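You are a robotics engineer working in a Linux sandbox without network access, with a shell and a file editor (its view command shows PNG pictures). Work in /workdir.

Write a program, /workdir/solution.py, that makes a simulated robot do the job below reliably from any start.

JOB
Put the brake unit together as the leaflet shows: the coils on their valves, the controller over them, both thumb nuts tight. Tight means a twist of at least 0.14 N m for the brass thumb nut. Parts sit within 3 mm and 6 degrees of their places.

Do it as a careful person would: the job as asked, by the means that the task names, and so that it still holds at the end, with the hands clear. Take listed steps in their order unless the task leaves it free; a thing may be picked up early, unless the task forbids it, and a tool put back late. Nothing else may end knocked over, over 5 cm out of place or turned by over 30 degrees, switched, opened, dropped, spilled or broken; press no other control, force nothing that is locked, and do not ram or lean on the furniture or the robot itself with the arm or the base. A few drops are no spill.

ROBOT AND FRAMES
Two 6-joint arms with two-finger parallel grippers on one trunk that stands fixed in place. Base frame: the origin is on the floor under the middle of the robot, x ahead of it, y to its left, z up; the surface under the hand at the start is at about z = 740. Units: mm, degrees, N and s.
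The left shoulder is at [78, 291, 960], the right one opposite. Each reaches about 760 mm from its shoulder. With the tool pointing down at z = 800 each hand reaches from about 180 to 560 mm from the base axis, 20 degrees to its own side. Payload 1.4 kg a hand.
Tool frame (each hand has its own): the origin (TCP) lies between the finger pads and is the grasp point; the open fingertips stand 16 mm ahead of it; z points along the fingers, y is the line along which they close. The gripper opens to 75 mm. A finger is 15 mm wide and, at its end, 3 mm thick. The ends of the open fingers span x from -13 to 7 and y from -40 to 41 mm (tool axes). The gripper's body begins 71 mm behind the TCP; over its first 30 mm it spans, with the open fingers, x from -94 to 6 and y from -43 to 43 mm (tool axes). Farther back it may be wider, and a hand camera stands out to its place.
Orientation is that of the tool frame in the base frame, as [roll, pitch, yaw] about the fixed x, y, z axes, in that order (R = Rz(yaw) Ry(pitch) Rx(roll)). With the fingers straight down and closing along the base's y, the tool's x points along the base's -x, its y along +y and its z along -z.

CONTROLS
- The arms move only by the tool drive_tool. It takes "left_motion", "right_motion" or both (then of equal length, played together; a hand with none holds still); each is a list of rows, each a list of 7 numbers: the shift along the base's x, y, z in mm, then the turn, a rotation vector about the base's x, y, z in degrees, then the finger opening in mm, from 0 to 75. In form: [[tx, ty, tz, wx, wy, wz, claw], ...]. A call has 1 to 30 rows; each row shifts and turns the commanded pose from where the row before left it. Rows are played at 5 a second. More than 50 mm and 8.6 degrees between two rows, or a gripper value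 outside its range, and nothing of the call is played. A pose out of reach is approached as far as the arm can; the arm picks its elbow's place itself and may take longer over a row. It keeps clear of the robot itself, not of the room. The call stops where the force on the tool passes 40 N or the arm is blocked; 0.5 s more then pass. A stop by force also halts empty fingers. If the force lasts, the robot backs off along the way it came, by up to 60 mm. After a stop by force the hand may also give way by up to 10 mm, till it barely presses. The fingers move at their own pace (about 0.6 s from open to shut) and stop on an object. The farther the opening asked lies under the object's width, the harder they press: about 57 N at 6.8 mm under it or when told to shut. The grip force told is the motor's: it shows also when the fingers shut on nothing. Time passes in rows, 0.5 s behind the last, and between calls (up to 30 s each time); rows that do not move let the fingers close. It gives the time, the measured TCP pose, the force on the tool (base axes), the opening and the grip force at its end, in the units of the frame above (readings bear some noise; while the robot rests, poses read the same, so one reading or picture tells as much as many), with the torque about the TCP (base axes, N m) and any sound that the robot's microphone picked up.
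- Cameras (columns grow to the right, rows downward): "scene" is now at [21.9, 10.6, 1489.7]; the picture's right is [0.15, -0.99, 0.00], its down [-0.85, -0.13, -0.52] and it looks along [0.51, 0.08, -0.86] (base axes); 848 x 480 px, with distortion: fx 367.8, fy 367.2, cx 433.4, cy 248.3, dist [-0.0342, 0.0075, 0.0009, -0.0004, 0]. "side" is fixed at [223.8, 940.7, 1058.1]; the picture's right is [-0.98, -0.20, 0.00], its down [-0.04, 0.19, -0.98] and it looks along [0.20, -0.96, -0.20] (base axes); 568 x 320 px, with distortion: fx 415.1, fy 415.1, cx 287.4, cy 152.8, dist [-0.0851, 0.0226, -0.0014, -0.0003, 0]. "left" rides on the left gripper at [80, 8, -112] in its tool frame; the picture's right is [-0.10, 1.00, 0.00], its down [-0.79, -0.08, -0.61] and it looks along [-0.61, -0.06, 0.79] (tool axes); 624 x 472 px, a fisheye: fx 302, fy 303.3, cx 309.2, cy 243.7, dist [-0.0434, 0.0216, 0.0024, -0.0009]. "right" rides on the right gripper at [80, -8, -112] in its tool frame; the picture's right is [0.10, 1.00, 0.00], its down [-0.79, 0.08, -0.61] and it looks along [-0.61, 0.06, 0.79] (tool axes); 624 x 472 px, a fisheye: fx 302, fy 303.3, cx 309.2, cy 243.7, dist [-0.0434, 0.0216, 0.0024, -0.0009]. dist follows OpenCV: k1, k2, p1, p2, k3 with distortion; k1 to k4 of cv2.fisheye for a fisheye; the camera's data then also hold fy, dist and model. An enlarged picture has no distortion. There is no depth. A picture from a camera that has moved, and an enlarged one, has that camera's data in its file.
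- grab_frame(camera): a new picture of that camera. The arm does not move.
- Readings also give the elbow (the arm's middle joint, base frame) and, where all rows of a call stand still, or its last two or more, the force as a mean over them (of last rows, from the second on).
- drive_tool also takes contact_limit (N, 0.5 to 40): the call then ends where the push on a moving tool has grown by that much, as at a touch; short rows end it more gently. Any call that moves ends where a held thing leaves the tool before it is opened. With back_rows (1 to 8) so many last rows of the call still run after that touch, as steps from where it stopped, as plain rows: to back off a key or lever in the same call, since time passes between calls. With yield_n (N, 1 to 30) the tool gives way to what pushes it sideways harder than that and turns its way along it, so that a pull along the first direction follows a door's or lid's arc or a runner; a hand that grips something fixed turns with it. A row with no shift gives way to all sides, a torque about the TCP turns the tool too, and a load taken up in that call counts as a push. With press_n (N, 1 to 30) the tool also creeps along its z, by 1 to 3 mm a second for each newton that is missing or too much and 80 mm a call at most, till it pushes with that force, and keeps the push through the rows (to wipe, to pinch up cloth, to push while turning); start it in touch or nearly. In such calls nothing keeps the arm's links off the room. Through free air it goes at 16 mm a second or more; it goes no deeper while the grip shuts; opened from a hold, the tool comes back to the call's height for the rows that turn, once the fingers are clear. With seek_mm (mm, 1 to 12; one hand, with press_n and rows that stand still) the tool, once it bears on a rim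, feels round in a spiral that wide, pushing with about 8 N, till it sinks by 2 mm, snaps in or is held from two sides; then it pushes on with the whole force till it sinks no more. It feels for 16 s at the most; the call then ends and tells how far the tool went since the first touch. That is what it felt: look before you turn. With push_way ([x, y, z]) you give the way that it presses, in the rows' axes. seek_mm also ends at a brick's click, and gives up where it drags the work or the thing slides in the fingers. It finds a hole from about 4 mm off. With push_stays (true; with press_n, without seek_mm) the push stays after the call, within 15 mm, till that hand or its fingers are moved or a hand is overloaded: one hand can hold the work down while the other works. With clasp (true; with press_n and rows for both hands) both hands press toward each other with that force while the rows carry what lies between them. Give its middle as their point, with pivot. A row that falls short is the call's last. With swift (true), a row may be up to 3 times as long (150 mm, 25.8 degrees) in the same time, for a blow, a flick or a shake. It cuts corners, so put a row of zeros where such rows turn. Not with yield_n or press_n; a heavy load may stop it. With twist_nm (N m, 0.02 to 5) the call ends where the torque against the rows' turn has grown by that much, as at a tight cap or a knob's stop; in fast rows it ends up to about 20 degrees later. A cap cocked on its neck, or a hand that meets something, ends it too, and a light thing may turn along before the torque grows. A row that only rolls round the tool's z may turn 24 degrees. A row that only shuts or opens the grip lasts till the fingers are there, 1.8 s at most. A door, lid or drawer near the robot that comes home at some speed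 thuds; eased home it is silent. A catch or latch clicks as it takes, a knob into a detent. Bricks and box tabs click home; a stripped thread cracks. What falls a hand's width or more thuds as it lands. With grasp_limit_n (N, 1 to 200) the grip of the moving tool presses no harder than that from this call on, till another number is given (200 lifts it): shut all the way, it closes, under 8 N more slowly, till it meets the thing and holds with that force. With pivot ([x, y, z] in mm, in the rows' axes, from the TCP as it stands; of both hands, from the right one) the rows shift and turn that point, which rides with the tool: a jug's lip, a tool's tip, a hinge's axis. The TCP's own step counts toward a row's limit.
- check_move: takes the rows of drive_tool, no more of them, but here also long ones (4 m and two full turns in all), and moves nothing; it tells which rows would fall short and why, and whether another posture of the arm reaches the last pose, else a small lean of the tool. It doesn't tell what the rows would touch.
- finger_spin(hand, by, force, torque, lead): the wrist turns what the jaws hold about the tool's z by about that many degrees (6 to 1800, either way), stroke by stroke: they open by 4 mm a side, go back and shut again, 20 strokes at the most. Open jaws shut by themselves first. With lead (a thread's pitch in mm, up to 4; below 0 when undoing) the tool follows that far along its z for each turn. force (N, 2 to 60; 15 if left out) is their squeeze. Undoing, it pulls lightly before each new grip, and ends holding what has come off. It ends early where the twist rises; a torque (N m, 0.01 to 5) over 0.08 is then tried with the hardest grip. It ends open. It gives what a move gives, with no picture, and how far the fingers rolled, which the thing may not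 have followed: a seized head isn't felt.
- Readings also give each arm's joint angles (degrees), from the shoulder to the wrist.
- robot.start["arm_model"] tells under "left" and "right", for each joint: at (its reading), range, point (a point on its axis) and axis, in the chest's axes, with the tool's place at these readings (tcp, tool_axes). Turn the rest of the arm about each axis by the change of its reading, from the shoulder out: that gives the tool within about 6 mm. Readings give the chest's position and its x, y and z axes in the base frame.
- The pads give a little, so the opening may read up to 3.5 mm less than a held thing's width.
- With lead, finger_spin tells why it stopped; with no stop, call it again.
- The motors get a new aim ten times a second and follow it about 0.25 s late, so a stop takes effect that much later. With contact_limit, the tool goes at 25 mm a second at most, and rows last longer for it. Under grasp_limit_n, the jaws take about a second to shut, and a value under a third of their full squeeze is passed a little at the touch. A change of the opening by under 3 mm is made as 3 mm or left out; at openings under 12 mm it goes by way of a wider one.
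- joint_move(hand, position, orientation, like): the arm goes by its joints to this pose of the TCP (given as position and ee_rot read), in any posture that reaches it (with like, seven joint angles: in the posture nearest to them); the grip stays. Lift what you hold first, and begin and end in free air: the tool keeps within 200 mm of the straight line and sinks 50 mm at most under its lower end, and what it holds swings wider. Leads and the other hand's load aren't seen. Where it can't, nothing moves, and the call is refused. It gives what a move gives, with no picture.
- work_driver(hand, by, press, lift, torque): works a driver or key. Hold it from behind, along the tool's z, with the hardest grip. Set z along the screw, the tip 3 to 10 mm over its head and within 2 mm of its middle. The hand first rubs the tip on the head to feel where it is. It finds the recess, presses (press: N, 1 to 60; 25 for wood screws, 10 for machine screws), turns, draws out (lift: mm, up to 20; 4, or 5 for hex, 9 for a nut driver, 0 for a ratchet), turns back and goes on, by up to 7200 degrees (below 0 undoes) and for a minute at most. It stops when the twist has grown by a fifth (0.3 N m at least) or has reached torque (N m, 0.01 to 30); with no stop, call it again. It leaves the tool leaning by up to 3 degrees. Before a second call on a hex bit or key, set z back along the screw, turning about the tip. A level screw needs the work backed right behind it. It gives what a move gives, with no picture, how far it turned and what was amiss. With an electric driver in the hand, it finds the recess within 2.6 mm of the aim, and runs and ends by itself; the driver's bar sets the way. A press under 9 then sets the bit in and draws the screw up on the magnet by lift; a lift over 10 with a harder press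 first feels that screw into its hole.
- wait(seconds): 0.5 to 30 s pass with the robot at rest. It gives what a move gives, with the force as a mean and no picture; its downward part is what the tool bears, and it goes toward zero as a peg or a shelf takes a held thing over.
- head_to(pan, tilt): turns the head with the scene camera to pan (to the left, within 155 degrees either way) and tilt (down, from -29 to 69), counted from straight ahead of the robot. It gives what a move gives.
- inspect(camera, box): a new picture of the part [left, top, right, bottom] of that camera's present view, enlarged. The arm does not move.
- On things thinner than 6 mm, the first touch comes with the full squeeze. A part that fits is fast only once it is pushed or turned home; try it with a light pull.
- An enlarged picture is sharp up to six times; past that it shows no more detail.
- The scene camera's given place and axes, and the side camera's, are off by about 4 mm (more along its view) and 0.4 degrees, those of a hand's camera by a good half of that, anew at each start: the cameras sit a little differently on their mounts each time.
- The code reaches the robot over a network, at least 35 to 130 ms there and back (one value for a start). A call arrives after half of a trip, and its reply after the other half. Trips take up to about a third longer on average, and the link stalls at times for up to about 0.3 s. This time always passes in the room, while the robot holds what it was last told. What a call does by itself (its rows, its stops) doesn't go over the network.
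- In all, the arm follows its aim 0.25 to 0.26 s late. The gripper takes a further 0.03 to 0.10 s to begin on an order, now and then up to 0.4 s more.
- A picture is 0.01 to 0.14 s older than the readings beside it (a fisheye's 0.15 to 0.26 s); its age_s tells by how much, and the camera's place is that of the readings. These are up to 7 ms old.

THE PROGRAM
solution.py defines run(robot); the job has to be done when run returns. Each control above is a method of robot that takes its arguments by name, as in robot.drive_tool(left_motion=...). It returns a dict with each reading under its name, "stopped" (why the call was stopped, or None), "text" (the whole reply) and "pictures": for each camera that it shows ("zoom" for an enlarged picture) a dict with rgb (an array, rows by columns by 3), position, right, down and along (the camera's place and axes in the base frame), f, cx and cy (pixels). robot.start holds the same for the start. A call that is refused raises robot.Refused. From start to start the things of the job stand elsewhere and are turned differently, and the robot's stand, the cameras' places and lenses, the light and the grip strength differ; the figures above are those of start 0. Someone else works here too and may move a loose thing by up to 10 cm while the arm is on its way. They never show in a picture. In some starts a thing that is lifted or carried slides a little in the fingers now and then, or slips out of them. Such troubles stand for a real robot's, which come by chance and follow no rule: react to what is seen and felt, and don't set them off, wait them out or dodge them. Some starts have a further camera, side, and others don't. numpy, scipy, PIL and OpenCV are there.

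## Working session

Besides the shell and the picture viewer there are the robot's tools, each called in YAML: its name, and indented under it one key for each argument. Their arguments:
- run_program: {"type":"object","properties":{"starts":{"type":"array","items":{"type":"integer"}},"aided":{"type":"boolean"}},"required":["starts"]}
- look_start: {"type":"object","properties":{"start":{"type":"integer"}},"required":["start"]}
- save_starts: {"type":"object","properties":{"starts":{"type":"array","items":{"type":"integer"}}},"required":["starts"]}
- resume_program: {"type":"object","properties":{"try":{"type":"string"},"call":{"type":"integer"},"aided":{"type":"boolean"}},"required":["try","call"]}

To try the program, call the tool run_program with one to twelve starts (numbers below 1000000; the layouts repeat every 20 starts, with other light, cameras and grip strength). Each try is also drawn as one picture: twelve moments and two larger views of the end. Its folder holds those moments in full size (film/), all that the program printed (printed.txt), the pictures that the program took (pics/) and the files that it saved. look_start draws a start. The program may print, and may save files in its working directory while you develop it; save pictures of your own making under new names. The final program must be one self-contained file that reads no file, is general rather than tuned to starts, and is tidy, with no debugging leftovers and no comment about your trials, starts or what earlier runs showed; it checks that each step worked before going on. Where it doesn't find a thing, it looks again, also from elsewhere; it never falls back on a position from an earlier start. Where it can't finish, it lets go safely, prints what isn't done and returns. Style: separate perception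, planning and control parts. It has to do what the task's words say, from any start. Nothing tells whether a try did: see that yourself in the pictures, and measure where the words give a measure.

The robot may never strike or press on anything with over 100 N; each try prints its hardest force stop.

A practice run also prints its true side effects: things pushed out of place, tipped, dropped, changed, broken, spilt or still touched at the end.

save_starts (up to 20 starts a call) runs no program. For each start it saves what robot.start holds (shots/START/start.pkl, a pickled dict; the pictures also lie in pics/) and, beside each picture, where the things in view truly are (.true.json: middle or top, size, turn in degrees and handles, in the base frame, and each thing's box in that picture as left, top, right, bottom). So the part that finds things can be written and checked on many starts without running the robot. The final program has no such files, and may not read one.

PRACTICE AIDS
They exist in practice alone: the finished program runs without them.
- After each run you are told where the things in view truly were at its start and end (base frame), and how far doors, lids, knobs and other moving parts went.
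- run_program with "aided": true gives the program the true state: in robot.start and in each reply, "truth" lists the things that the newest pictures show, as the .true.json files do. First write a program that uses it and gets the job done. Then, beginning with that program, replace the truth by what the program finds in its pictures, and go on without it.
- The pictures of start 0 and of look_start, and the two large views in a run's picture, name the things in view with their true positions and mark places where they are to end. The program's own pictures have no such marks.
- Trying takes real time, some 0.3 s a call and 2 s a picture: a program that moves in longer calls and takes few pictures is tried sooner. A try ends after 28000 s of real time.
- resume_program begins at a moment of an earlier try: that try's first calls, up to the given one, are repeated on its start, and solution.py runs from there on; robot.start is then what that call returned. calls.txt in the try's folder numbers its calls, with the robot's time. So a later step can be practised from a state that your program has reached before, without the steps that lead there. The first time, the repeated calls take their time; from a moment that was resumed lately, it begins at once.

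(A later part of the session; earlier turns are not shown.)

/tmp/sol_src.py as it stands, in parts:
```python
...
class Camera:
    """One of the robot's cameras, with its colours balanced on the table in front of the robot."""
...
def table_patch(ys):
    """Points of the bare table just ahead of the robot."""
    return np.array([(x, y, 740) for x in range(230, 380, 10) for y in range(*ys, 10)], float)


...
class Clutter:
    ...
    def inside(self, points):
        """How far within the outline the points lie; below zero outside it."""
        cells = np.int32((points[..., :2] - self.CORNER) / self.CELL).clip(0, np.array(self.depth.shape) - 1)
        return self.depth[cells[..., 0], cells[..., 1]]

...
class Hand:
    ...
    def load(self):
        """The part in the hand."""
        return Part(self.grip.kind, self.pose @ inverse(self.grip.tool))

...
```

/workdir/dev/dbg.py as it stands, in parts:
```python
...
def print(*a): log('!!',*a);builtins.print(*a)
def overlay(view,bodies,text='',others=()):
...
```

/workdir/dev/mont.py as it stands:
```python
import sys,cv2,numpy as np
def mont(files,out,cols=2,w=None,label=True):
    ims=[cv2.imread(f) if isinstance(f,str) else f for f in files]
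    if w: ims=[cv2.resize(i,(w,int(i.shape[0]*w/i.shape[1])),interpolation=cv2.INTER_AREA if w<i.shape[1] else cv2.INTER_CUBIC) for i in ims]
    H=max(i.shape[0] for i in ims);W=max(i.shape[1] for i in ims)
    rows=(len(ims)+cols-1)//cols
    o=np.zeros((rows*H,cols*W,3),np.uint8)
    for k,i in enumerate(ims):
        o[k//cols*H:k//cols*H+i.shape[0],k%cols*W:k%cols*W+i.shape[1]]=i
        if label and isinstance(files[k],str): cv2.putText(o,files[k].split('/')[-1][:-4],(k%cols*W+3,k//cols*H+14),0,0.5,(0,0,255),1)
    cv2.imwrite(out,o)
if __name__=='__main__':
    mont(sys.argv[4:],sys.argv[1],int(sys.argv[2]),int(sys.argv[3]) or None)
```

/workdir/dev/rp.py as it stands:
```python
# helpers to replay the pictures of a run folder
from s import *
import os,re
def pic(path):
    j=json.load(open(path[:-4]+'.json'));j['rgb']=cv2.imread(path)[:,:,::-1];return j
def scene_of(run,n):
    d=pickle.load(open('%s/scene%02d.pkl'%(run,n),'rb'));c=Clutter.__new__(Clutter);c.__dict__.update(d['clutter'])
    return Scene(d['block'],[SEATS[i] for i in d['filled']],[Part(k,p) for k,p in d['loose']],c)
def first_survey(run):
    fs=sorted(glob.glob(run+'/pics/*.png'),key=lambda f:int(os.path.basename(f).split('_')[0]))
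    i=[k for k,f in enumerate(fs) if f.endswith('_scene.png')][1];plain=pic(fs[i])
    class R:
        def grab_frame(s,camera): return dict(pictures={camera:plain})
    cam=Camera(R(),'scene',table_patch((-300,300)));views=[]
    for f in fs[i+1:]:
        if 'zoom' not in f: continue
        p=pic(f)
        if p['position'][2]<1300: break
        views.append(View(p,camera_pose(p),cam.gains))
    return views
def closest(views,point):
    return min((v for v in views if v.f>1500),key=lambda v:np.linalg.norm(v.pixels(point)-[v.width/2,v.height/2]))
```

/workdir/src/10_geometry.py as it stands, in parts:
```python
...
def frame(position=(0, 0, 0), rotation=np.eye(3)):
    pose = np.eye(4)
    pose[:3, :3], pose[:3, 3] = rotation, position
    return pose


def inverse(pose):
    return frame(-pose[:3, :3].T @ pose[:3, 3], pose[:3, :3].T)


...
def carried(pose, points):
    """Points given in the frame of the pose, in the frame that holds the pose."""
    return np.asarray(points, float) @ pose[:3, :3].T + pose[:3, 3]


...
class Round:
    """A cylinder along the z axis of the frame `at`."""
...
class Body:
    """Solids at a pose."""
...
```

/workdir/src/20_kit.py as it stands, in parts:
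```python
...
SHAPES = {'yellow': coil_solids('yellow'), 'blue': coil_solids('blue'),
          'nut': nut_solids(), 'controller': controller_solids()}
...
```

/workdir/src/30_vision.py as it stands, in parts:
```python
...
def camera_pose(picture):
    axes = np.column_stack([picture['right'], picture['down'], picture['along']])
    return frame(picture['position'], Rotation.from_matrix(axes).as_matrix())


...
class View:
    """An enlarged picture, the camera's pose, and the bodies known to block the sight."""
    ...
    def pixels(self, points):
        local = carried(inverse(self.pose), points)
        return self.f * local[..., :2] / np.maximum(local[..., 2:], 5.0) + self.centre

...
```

```bash
cd /workdir; R=runs/023_start93; grep -E 'SURVEY' $R/log.txt | sed -n '1p;$p' | cut -c1-250; tail -32 $R/log.txt | cut -c1-170; echo; R=runs/023_start109; grep -nE '^(== PLAN|== SURVEY|!!)' $R/log.txt | tail -32 | sed -E 's/ +/ /g; s/filled.*lacking//; s/block \[[^]]*\]//' | cut -c1-150
```

```text
== SURVEY 1 c59 138s (real 149) filled [] lacking [0, 0, 1, 0] block [496.4 115.6 796.4] c[566 -30 781]/0 n[362 -64 749]/1 y[419 288 760]/1 y[492 346 760]/1 y[502 206 760]/1 b[454 214 760]/1 b[415 162 760]/1 b[648 214 753]/1
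== SURVEY 19 c1476 43s (real 2511) filled [0, 1, 2, 3, 4, 5, 6, 7] lacking [0, 0, 1, 0] block [496.4 115.6 796.4]
    l withdraw<screw_nut c1321 t1608 [525.2 161.7 890.8] lag [-1.5  1.  -3.2] [ 0.  -0.1 -0.2] F [ 0.  -0.4 -1.9] M [-1. -4.  3.] gap 43.3 0.2 
    l travel<step c1322 t1612 [249.5 460.9 978.6] lag [-0.5  0.9 -1.4] [-0.  -0.1 -0.3] F [1.5 2.4 1.4] M [3. 0. 3.] gap 43.3 0.0 
== SURVEY 17 c1346 43s (real 2267) filled [0, 1, 2, 3, 4, 5, 6, 7] lacking [0, 0, 1, 0] block [496.4 115.6 796.4]
    l travel<look_around c1347 t1639 [489.1 290.3 899. ] lag [-0.9  0.3 -1. ] [-0.2 -0.2  0. ] F [-4.1  0.8 -1.5] M [ 2. -2.  3.] gap 75.0 0.1 
  #216 lid r72 sup 0.76 col 2.3 doubt 0.40 d [ 8.3 -0.4 -4.4] rot [0.1 0.  4.3] 0.4s
    l travel<scenes c1378 t1675 [248.9 460.4 978.3] lag [-1.1  0.4 -1.7] [ 0.  -0.  -0.8] F [2.6 1.4 1.4] M [ 1. -1. -2.] gap 75.0 0.0 
    r travel<look_around c1379 t1680 [ 489.9 -288.8  901.3] lag [-0.1  1.2  1.3] [ 0.2 -0.5 -0.4] F [-4.5 -0.8 -1. ] M [ 0.  0. -1.] gap 75.0 0.2 
  #217 lid r72 sup 0.17 col 1.9 doubt 4.11 d [-35.1  20.3  17.2] rot [-8.3  1.5  6.2] 1.9s
  #218 lid r82 sup 0.14 col 1.9 doubt 8.25 d [-44.4 104.1  -8.2] rot [1.2 2.4 6.7] 1.6s
!! Looking again: the right hand does not see what it came for.
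    r travel<scenes c1381 t1688 [ 250.7 -400.   979.9] lag [ 0.7  0.  -0.1] [-0.1 -0.   0.3] F [2.3 0.5 1.1] M [-1.  0.  3.] gap 75.0 0.1 
== SURVEY 18 c1415 73s (real 2407) filled [0, 1, 2, 3, 4, 5, 6, 7] lacking [0, 0, 1, 0] block [496.4 115.6 796.4]
    l travel<look_around c1416 t1734 [488.7 289.6 899.8] lag [-1.3 -0.4 -0.2] [-0.2 -0.2 -0.1] F [-3.7  0.8 -0.5] M [-2. -2.  0.] gap 75.0 0.1 
  #219 lid r72 sup 0.76 col 2.3 doubt 0.41 d [ 8.3 -0.2 -4.5] rot [0.1 0.1 4.4] 0.4s
    l travel<scenes c1447 t1770 [248.7 461.7 978.7] lag [-1.3  1.7 -1.3] [-0.3  0.2 -0.8] F [-1.4  0.3 -0.2] M [ 5. -1.  0.] gap 75.0 0.1 
    r travel<look_around c1448 t1774 [ 490.1 -290.1  901.9] lag [ 0.1 -0.1  1.9] [ 0.2 -0.1 -0.5] F [-3.8 -1.5 -0.5] M [-1. -3. -3.] gap 75.0 0.0 
  #220 lid r72 sup 0.12 col 1.9 doubt 4.18 d [-52.7  -2.1  34.2] rot [-2.1  2.5  6.2] 1.8s
  #221 lid r82 sup 0.14 col 1.9 doubt 3.08 d [-43.5  -0.3  31.5] rot [-3.8  2.2  6.1] 1.6s
!! Looking again: the right hand does not see what it came for.
    r travel<scenes c1450 t1782 [ 251.3 -399.4  980.5] lag [1.3 0.6 0.5] [-0.3  0.1  0.4] F [ 3.3 -0.4  0.8] M [ 2. -5.  1.] gap 75.0 0.2 
== SURVEY 19 c1476 43s (real 2511) filled [0, 1, 2, 3, 4, 5, 6, 7] lacking [0, 0, 1, 0] block [496.4 115.6 796.4]
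    l travel<look_around c1477 t1813 [488.6 290.7 899.6] lag [-1.4  0.7 -0.4] [-0.1 -0.1 -0.3] F [-3.5  0.9 -0.7] M [ 0. -1. -3.] gap 75.0 0.1 
  #222 lid r72 sup 0.75 col 2.3 doubt 0.42 d [ 8.1 -1.  -4.6] rot [0.1 0.  4.3] 0.4s
    l travel<scenes c1507 t1846 [249.6 461.1 979.1] lag [-0.4  1.1 -0.9] [-0.2  0.2 -0.7] F [2.1 2.2 1.1] M [ 2.  1. -4.] gap 75.0 0.0 
    r travel<look_around c1508 t1851 [ 490.8 -289.8  902.1] lag [0.8 0.2 2.1] [ 0.1 -0.3 -0.3] F [ 0.3 -0.4  0.9] M [-1. -4. -2.] gap 75.0 0.1 
  #223 lid r72 sup 0.10 col 1.9 doubt 7.98 d [ 76.9  91.6 -58.4] rot [ 1.1 -3.2 -5.5] 1.8s
  #224 lid r82 sup 0.11 col 1.9 doubt 7.42 d [ 73.9  77.5 -52.6] rot [ 0.4 -3.1 -5.6] 1.6s
!! Looking again: the right hand does not see what it came for.
    r travel<scenes c1510 t1859 [ 250.4 -400.8  979.9] lag [ 0.4 -0.8 -0.1] [-0.1 -0.2  0.5] F [1.8 0.2 1. ] M [ 4. -2.  5.] gap 75.0 0.1 
!! Giving up: no way was found to fit the thumb nut.
!! Not done: thumb nut.
== END real 2569

1064:== PLAN 1s cost 1.6 nut right tilt 6 w 25 [ 266.5 -164.8 748. ] 0 -> [461.3 -91. 834. ] 0 SEAT
1095:!! Trying again: the right hand does not see what it came for.
1117:== SURVEY 22 c1112 19s (real 1527)  [0, 0, 0, 0]  n[ 306 -140 748]/0
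1118:== PLAN 3s cost 2.7 nut right tilt 6 w 25 [ 306.1 -140.4 748.1] 0 -> [461.3 -91. 834. ] 0 SEAT
1148:!! Trying again: the right hand does not see what it came for.
1170:== SURVEY 23 c1160 5s (real 1577)  [0, 0, 0, 0]  n[ 307 -140 748]/0
1171:== PLAN 3s cost 4.3 nut right tilt 6 w 25 [ 307.4 -140.7 748. ] 0 -> [461.3 -91. 834. ] 0 SEAT
1207:== SURVEY 24 c1199 18s (real 1623)  [0, 0, 0, 0]  n[458 -86 835]/35
1208:== PLAN 2s cost 5.6 nut right tilt 0 w 25 [458. -86.2 835.6] 35 -> [461.3 -91. 834. ] 0 SEAT
1239:!! Trying again: the right hand does not see what it came for.
1259:== SURVEY 25 c1252 24s (real 1687)  [0, 0, 0, 0]  n[307 -36 748]/0
1260:== PLAN 2s cost 4.3 nut right tilt 6 w 25 [307.2 -36.2 748.1] 0 -> [461.3 -91. 834. ] 0 SEAT
1263:!! Trying again: the thumb nut does not lie as it seemed to.
1268:== SURVEY 26 c1262 6s (real 1701)  [0, 0, 0, 0]  n[308 -36 748]/180
1269:== PLAN 5s cost 23.4 nut right tilt 150 w 25 [308.7 -36.4 748.1] 180 -> [315. 0. 754.4] 99 RELAY
1272:!! Trying again: the thumb nut does not lie as it seemed to.
1277:== SURVEY 27 c1272 10s (real 1722)  [0, 0, 0, 0]  n[307 -36 748]/0
1278:== PLAN 2s cost 4.4 nut right tilt 6 w 25 [307.1 -36.1 748. ] 0 -> [461.3 -91. 834. ] 0 SEAT
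1281:!! Trying again: the thumb nut does not lie as it seemed to.
1286:== SURVEY 28 c1282 6s (real 1734)  [0, 0, 0, 0]  n[308 -36 748]/180
1287:== PLAN 8s cost 24.7 nut left tilt -132 w 25 [308.7 -36.4 748. ] 180 -> [285. 105. 754.4] 99 RELAY
1316:== SURVEY 29 c1332 63s (real 1830)  [0, 0, 1, 0] 
1320:!! Looking again: the left hand does not see what it came for.
1325:!! Looking again: the right hand does not see what it came for.
1327:== SURVEY 30 c1368 79s (real 1941)  [0, 0, 1, 0] 
1331:!! Looking again: the left hand does not see what it came for.
1336:!! Looking again: the right hand does not see what it came for.
1338:== SURVEY 31 c1402 62s (real 2022)  [0, 0, 1, 0] 
1342:!! Looking again: the left hand does not see what it came for.
1347:!! Looking again: the right hand does not see what it came for.
1349:!! Giving up: no way was found to fit the thumb nut.
1350:!! Not done: thumb nut.
```

```bash
cd /workdir; R=runs/023_start109; sed -n '1171,1207p;1260,1290p' $R/log.txt | grep -vE 'held at|release<let|withdraw<let|travel<step' | cut -c1-175; cat > dev/t_x.py <<'EOF'
from rp import *
ims=[]
for run,pt in (('runs/023_start93',[279,-58,750]),):
    vs=first_survey(run);sc=scene_of(run,1)
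    for v in vs:
        px=v.pixels(np.array(pt,float))
        if 0<px[0]<v.width and 0<px[1]<v.height:
            im=overlay(v,[Body(SHAPES['nut'],frame(pt))],'f%d'%v.f);ims.append(cv2.resize(im,(530,300)))
    print(sc.clutter.inside(np.array(pt,float)))
mont(ims[:9],'view/a.png',3)
EOF
python3 dev/t_x.py
```

```text
== PLAN 3s cost 4.3 nut right tilt 6 w 25 [ 307.4 -140.7  748. ] 0 -> [461.3 -91.  834. ] 0 SEAT
    r travel<take c1161 t1625 [ 304.9 -142.5  800.2] lag [-0.6 -0.7 -2.2] [0.4 0.3 0.6] F [-1.4 -0.4  0.7] M [1. 3. 1.] gap 42.5 0.0 
  #274 nut r28 sup 0.82 col 2.7 doubt 0.30 d [ 7.9  0.8 -8.3] rot [ 1.5  1.4 -0. ] 0.3s
    r correct<take c1163 t1626 [ 314.8 -141.7  787.3] lag [ 0.6 -1.  -2.9] [-0.1  0.1 -0. ] F [0.2 0.3 1. ] M [-6. -1. -5.] gap 42.5 0.0 
    r correct<reach c1164 t1628 [ 313.9 -141.6  771.9] lag [ 0.8 -1.2 -2. ] [-0.1  0.3 -0.2] F [-0.9  0.5  0.1] M [-6. -3. -3.] gap 42.5 0.0 
  #275 nut r6 sup 0.86 col 2.4 doubt 0.18 d [ 0.7 -0.7  0.6] rot [0.1 0.3 0. ] 0.5s
    r correct<reach c1166 t1629 [ 314.6 -141.6  755.9] lag [ 0.9 -0.8 -0.7] [-0.   0.2 -0.3] F [-0.2 -0.1  5.7] M [2. 4. 0.] gap 42.5 0.0 
  #276 nut r6 sup 0.88 col 2.3 doubt 0.15 d [ 0.  -0.2 -0.5] rot [-0.   0.2  0. ] 0.7s
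    r close<take c1168 t1633 [ 314.6 -141.1  755.9] lag [ 0.9 -0.3 -0.7] [0.1 0.2 0.1] F [1.4 0.7 6.5] M [-11.  -7.  -1.] gap 24.5 17.5 
    r withdraw<take c1169 t1634 [ 313.8 -141.5  774. ] lag [ 0.1 -0.7 -4.6] [-0.   0.2  0.2] F [ 0.5  0.4 -1.8] M [-1. -1. -1.] gap 24.5 16.9 
    r withdraw<take c1170 t1635 [ 314.6 -141.6  810.7] lag [ 0.9 -0.8 -3.9] [-0.   0.2  0.2] F [-0.4 -1.2 -2.4] M [-1. -4.  4.] gap 24.5 17.3 
  #277 nut r5 sup 0.89 col 2.2 doubt 0.20 d [-0.6 -0.1 -1.5] rot [-0.8 -0.1  0. ] 0.5s
    r travel<arrive c1172 t1640 [461.6 -88.6 896.5] lag [ 1.2  0.9 -2.8] [ 0.4 -0.3  0.4] F [-4.3 -2.1 -1.1] M [ 2. -2.  4.] gap 24.5 17.2 
  #278 lid r36 sup 0.86 col 2.1 doubt 0.35 d [ 8.6 -2.2 -3.2] rot [ 1.3  1.1 -1.3] 1.0s
     NUT end 1 height 4.50 tool miss [  2.1  -5.7 -46.3] ends differ [ 8.1 -2.5 -3.8]
    r correct<arrive c1174 t1642 [468.8 -94.4 870.8] lag [ 0.6 -0.7 -2.5] [-0.2 -0.3  0.5] F [-4.3 -1.9 -1.3] M [-3. -4.  0.] gap 24.5 18.0 
  #279 lid r5 sup 0.79 col 2.2 doubt 0.15 d [0.6 0.2 0.8] rot [ 0.1  0.1 -0.1] 0.4s
     NUT end 1 height 4.50 tool miss [ -3.5  -1.3 -19.3] ends differ [0.5 0.2 0.7]
    r swing<arrive c1176 t1645 [469.9 -94.  871.5] lag [ 1.5 -0.4 -2.3] [ 0.1 -0.1 -0.3] F [-1.3 -1.1  0.4] M [ 0.  2. -2.] gap 24.5 17.2 
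  #280 lid r14 sup 0.82 col 2.2 doubt 0.19 d [-1.4  3.5  0.6] rot [ 0.3 -0.1  0.6] 0.9s
     NUT end 0 height 4.50 tool miss [ -4.6  -2.  -19.7] ends differ [ 1.  -3.1 -0.3]
    r correct<reach c1178 t1647 [466.8 -91.5 860.4] lag [ 0.6 -1.  -1.9] [ 0.   0.2 -0.3] F [ 0.4 -0.6  0.7] M [-3.  1. -1.] gap 24.5 17.2 
    r correct<reach c1179 t1648 [467.  -91.8 857.8] lag [ 0.1 -1.6 -4.2] [ 0.1  0.1 -0.2] F [ 4.6  1.3 -0.2] M [-3.  1. -6.] gap 24.5 17.7 
    r correct<reach c1180 t1649 [469.3 -89.4 861.1] lag [ 1.9  0.2 -2.5] [ 0.3 -0.2 -0.1] F [-1.6 -1.  -0.6] M [-1. -6. -3.] gap 24.5 17.4 
    r correct<reach c1181 t1650 [466.5 -91.  858.3] lag [ 0.2 -0.3 -4.5] [0.1 0.  0. ] F [ 4.4  0.8 -0.6] M [-1.  0. -4.] gap 24.5 17.7 
  #281 nut r5 sup 0.97 col 2.6 doubt 7.58 d [ 1.6 -0.4 -2. ] rot [-2.  -1.8 -0. ] 0.7s
  #282 lid r5 sup 0.83 col 2.2 doubt 0.16 d [ 0.7 -0.8  0.8] rot [ 0.  -0.1 -0.1] 0.7s
     OFFSET 0.0 8.5 [-0.2  0.2  8.5] [-2.2 -1.6  0.3]
    r lower<start_nut c1184 t1653 [467.  -90.8 857. ] lag [ 0.8 -0.2 -2.4] [0.1 0.1 0.1] F [-6.6 -2.  -1.6] M [ 2. -2. -1.] gap 24.5 17.1 
    r swing<start_nut c1185 t1656 [467.9 -90.6 852.5] lag [ 0.1  0.3 -3.8] [ 0.3 -0.3  0.5] F [ 1.5  0.9 -0.5] M [-1.  0.  5.] gap 24.5 17.9 
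    r release<start_nut c1186 t1657 [468.3 -90.4 853.4] lag [ 0.5  0.5 -2.9] [ 0.3 -0.2  0.5] F [-2.3 -1.8 -0.2] M [-1.  2.  2.] gap 43.5 0.0 
    r withdraw<start_nut c1187 t1658 [467.9 -90.8 873. ] lag [ 0.1  0.1 -5.3] [ 0.3 -0.1  0.5] F [ 1.4 -0.2 -1.8] M [ 2. -3.  0.] gap 43.5 0.0 
    r withdraw<start_nut c1188 t1659 [468.3 -90.5 885.4] lag [ 0.5  0.4 -4.9] [ 0.3 -0.1  0.5] F [ 0.3  0.2 -1.2] M [3. 1. 0.] gap 43.5 0.1 
== SURVEY 24 c1199 18s (real 1623) filled [0, 1, 2, 3, 4, 5, 6, 7] lacking [0, 0, 0, 0] block [486.4 -39.  795. ] n[458 -86 835]/35
== PLAN 2s cost 4.3 nut right tilt 6 w 25 [307.2 -36.2 748.1] 0 -> [461.3 -91.  834. ] 0 SEAT
    r travel<take c1253 t1744 [304.8 -37.5 799.3] lag [-0.8  0.2 -3.1] [0.2 0.5 0.4] F [-2.5 -2.7  1.1] M [1. 2. 5.] gap 43.2 0.0 
  #293 nut r28 sup 0.77 col 2.7 doubt 0.24 d [ 7.6  0.4 -2.8] rot [-125.5 -125.5    0. ] 0.6s
!! Trying again: the thumb nut does not lie as it seemed to.
== SURVEY 26 c1262 6s (real 1701) filled [0, 1, 2, 3, 4, 5, 6, 7] lacking [0, 0, 0, 0] block [486.4 -39.  795. ] n[308 -36 748]/180
== PLAN 5s cost 23.4 nut right tilt 150 w 25 [308.7 -36.4 748.1] 180 -> [315.    0.  754.4] 99 RELAY
    r travel<take c1263 t1763 [308.1 -30.3 798.6] lag [ 0.7  1.4 -2.4] [ 0.3  0.4 -0.2] F [-1.9 -3.2  1. ] M [ 3. -1. -4.] gap 43.2 0.0 
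  #294 nut r28 sup 0.91 col 2.7 doubt 0.35 d [ 4.8 -4.7 -4.6] rot [-46.  171.7   2.5] 0.2s
!! Trying again: the thumb nut does not lie as it seemed to.
== SURVEY 27 c1272 10s (real 1722) filled [0, 1, 2, 3, 4, 5, 6, 7] lacking [0, 0, 0, 0] block [486.4 -39.  795. ] n[307 -36 748]/0
== PLAN 2s cost 4.4 nut right tilt 6 w 25 [307.1 -36.1 748. ] 0 -> [461.3 -91.  834. ] 0 SEAT
    r travel<take c1273 t1779 [306.3 -38.2 798.6] lag [-0.2  0.  -3.8] [-0.   0.4  0. ] F [-2.1 -1.4  0.9] M [-6.  1. -1.] gap 43.2 0.0 
  #295 nut r28 sup 0.75 col 2.6 doubt 0.30 d [ 6.5  0.4 -2.5] rot [ -46.  -171.6   -1.6] 0.4s
!! Trying again: the thumb nut does not lie as it seemed to.
== SURVEY 28 c1282 6s (real 1734) filled [0, 1, 2, 3, 4, 5, 6, 7] lacking [0, 0, 0, 0] block [486.4 -39.  795. ] n[308 -36 748]/180
== PLAN 8s cost 24.7 nut left tilt -132 w 25 [308.7 -36.4 748. ] 180 -> [285.  105.  754.4] 99 RELAY
    l travel<take c1283 t1799 [303.8 -30.  805.3] lag [-0.5 -1.2 -3.4] [ 0.2 -0.1 -0.2] F [ 0.2 -0.1 -0.1] M [-5. -1. -3.] gap 43.2 0.1 
  #296 nut r28 sup 0.85 col 2.7 doubt 0.33 d [14.3  0.3 -8.1] rot [1.8 1.4 0. ] 0.3s
    l correct<take c1285 t1800 [318.5 -27.3 782.9] lag [-0.6 -0.1 -3.7] [ 0.1 -0.1  0.2] F [-1.8  1.5  1.9] M [4. 2. 3.] gap 43.2 0.0 
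-355.9878
```

View /workdir/view/a.png

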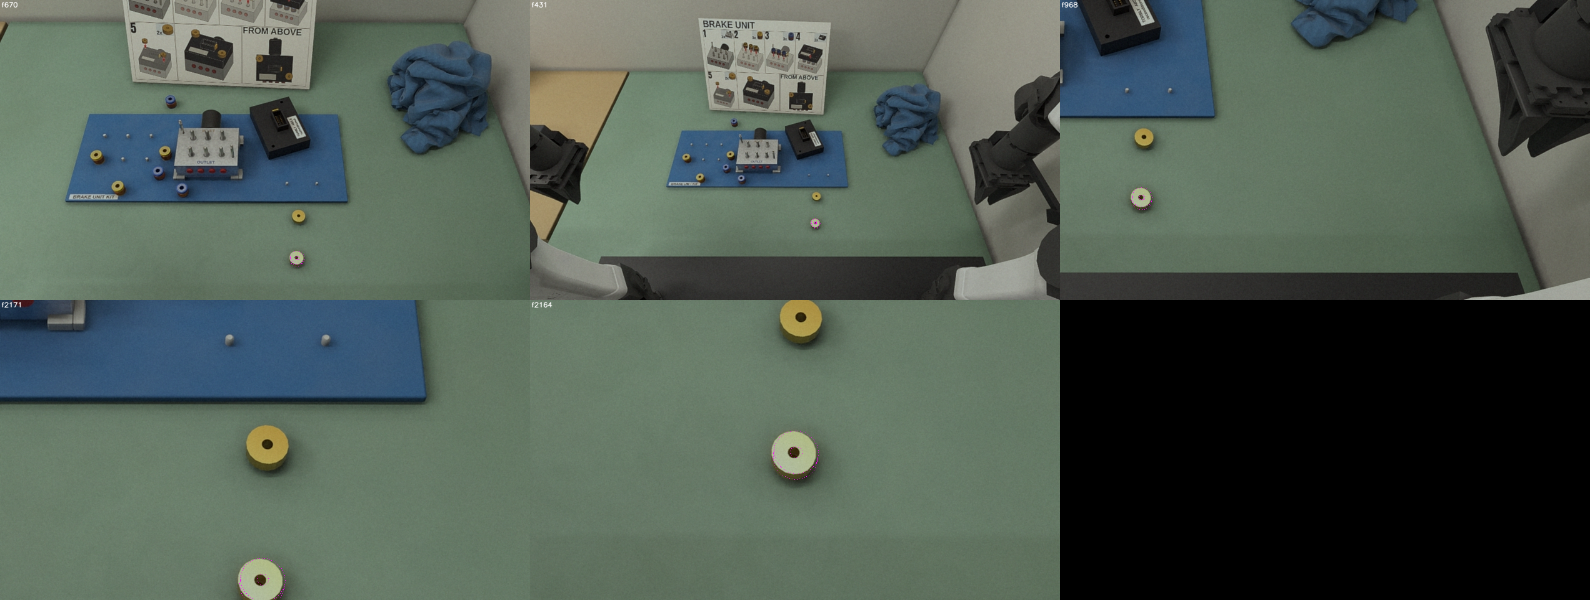

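```bash
cd /workdir; cat >> dev/rp.py <<'EOF'
def all_views(run,head=True):
    fs=sorted(glob.glob(run+'/pics/*.png'),key=lambda f:int(os.path.basename(f).split('_')[0]));gains=None;out=[]
    for f in fs:
        j=json.load(open(f[:-4]+'.json'))
        if f.endswith('_scene.png') and '000_' not in f:
            plain=pic(f)
            class R:
                def grab_frame(s,camera): return dict(pictures={camera:plain})
            gains=Camera(R(),'scene',table_patch((-300,300))).gains
        if 'zoom' in f and j['position'][2]>1300: out.append((f,j,gains))
    return out
def view_of(e): p=pic(e[0]);return View(p,camera_pose(p),e[2])
def views_at(run,point,fmin=1500,near=60):
    r=[]
    for e in all_views(run):
        j=e[1];l=carried(inverse(camera_pose(j)),point);px=j['f']*l[:2]/l[2]+[j['cx'],j['cy']]
        if j['f']>fmin and np.linalg.norm(px-[424,241])<near: r.append(e)
    return r
EOF
cat > dev/t_x.py <<'EOF'
from rp import *
ims=[]
for run,pt,n in (('runs/023_start109',[272,101,753],3),('runs/023_start93',[279,-58,750],3),('runs/021_start70',None,0)):
    if pt is None: continue
    es=views_at(run,np.array(pt,float));print(len(es))
    for e in es[-n:]: ims.append(cv2.resize(overlay(view_of(e),[Body([Round(1,(0,1))],frame(pt))],e[0][-14:],30,260),(260,260)))
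mont(ims,'view/a.png',6)
EOF
python3 dev/t_x.py; R=runs/023_start109; sed -n '1291,1325p' $R/log.txt | grep -E '#' | cut -c1-150;  python3 dev/mont.py view/b.png 5 320 runs/023_start93/o21[67].jpg $R/o29[3456].jpg $R/o30[2346].jpg;  sed -n '734,760p' runs/021_start70/log.txt | grep -E '#|SURVEY' | cut -c1-150
```

```text
7
21
  #297 nut r6 sup 0.96 col 2.2 doubt 0.17 d [-0.2 -1.   0.3] rot [0.1 0.1 0. ] 0.2s
  #298 nut r6 sup 0.94 col 2.1 doubt 0.16 d [-0.3 -0.8 -0.1] rot [-0. -0. -0.] 0.4s
  #299 nut r5 sup 0.97 col 2.0 doubt 0.17 d [-0.7  0.9 -0.7] rot [0.  0.3 0. ] 0.3s
  #300 nut r5 sup 0.95 col -0.2 doubt 0.17 d [-0.4  0.1 -0.7] rot [ 0.1  0.4 -0.2] 0.7s
  #301 lid r72 sup 0.35 col 1.9 doubt 1.16 d [  5.4   3.7 -15.4] rot [0.6 2.3 0.3] 4.6s
  #302 lid r82 sup 0.37 col 1.9 doubt 1.34 d [  3.   -5.6 -25.2] rot [ 4.   2.6 -0.2] 4.4s
  #303 lid r72 sup 0.28 col 1.8 doubt 1.30 d [40.2 25.2 10.7] rot [-1.5  0.9 -1.6] 7.8s
  #304 lid r82 sup 0.28 col 1.9 doubt 1.42 d [ 34.   77.6 -19.6] rot [3.7 2.8 2.1] 6.1s
== SURVEY 12 c748 11s (real 1519) filled [0, 1, 2, 3, 4, 5, 6, 7] lacking [0, 0, 0, 0] block [499.2  14.8 796.4] n[371 -73 749]/1
  #177 nut r28 sup 0.91 col 2.9 doubt 0.26 d [-3.2  4.   0.5] rot [ 1.1 -1.2  0. ] 0.2s
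  #178 nut r6 sup 0.92 col 3.0 doubt 0.17 d [-1.7  0.   0.3] rot [0. 0. 0.] 0.3s
  #179 nut r6 sup 0.94 col 3.0 doubt 0.16 d [-0.5 -0.  -0.2] rot [ 0.  -0.1 -0. ] 0.2s
  #180 nut r5 sup 0.97 col 2.9 doubt 0.21 d [-0.8  0.5  0.3] rot [0.1 0.3 0. ] 0.3s
  #181 lid r36 sup 0.86 col 2.1 doubt 0.34 d [-1.6  1.7  2.1] rot [ 1.  -2.   1.4] 0.5s
  #182 lid r5 sup 0.81 col 2.1 doubt 0.17 d [ 0.1 -1.5  0.9] rot [-0.   0.1 -0.2] 0.3s
```

View /workdir/view/a.png

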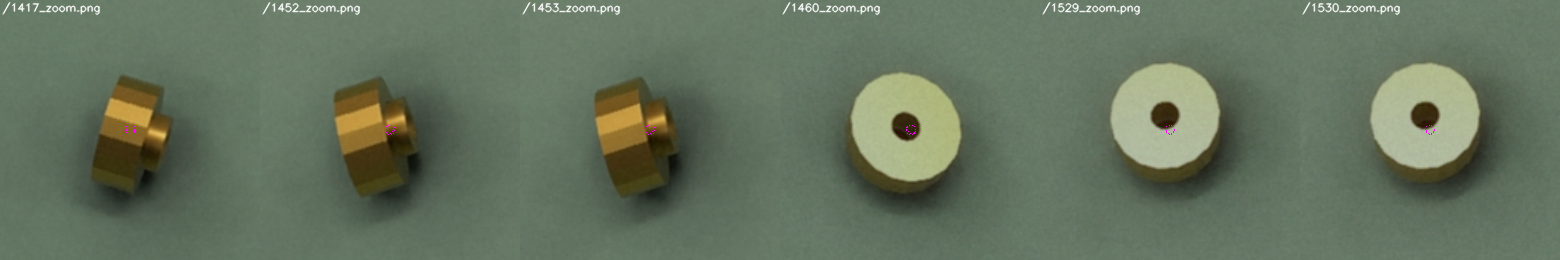

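View /workdir/view/b.png

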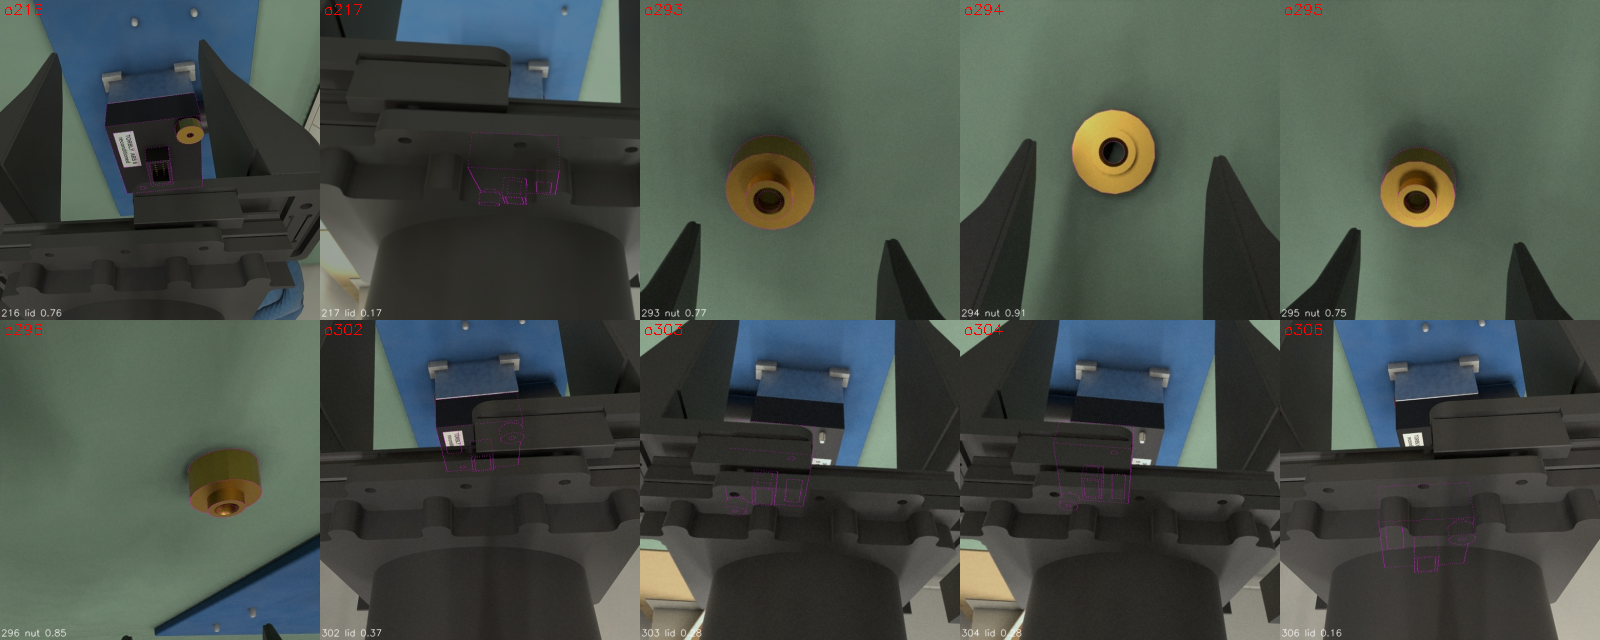

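```bash
cd /workdir; wc -l src/*
```

```text
  255 src/10_geometry.py
  133 src/20_kit.py
  324 src/30_vision.py
   61 src/40_cameras.py
  258 src/45_survey.py
  127 src/50_arm.py
  264 src/60_moves.py
  136 src/70_hand.py
  261 src/80_skills.py
  110 src/90_job.py
 1929 total
```

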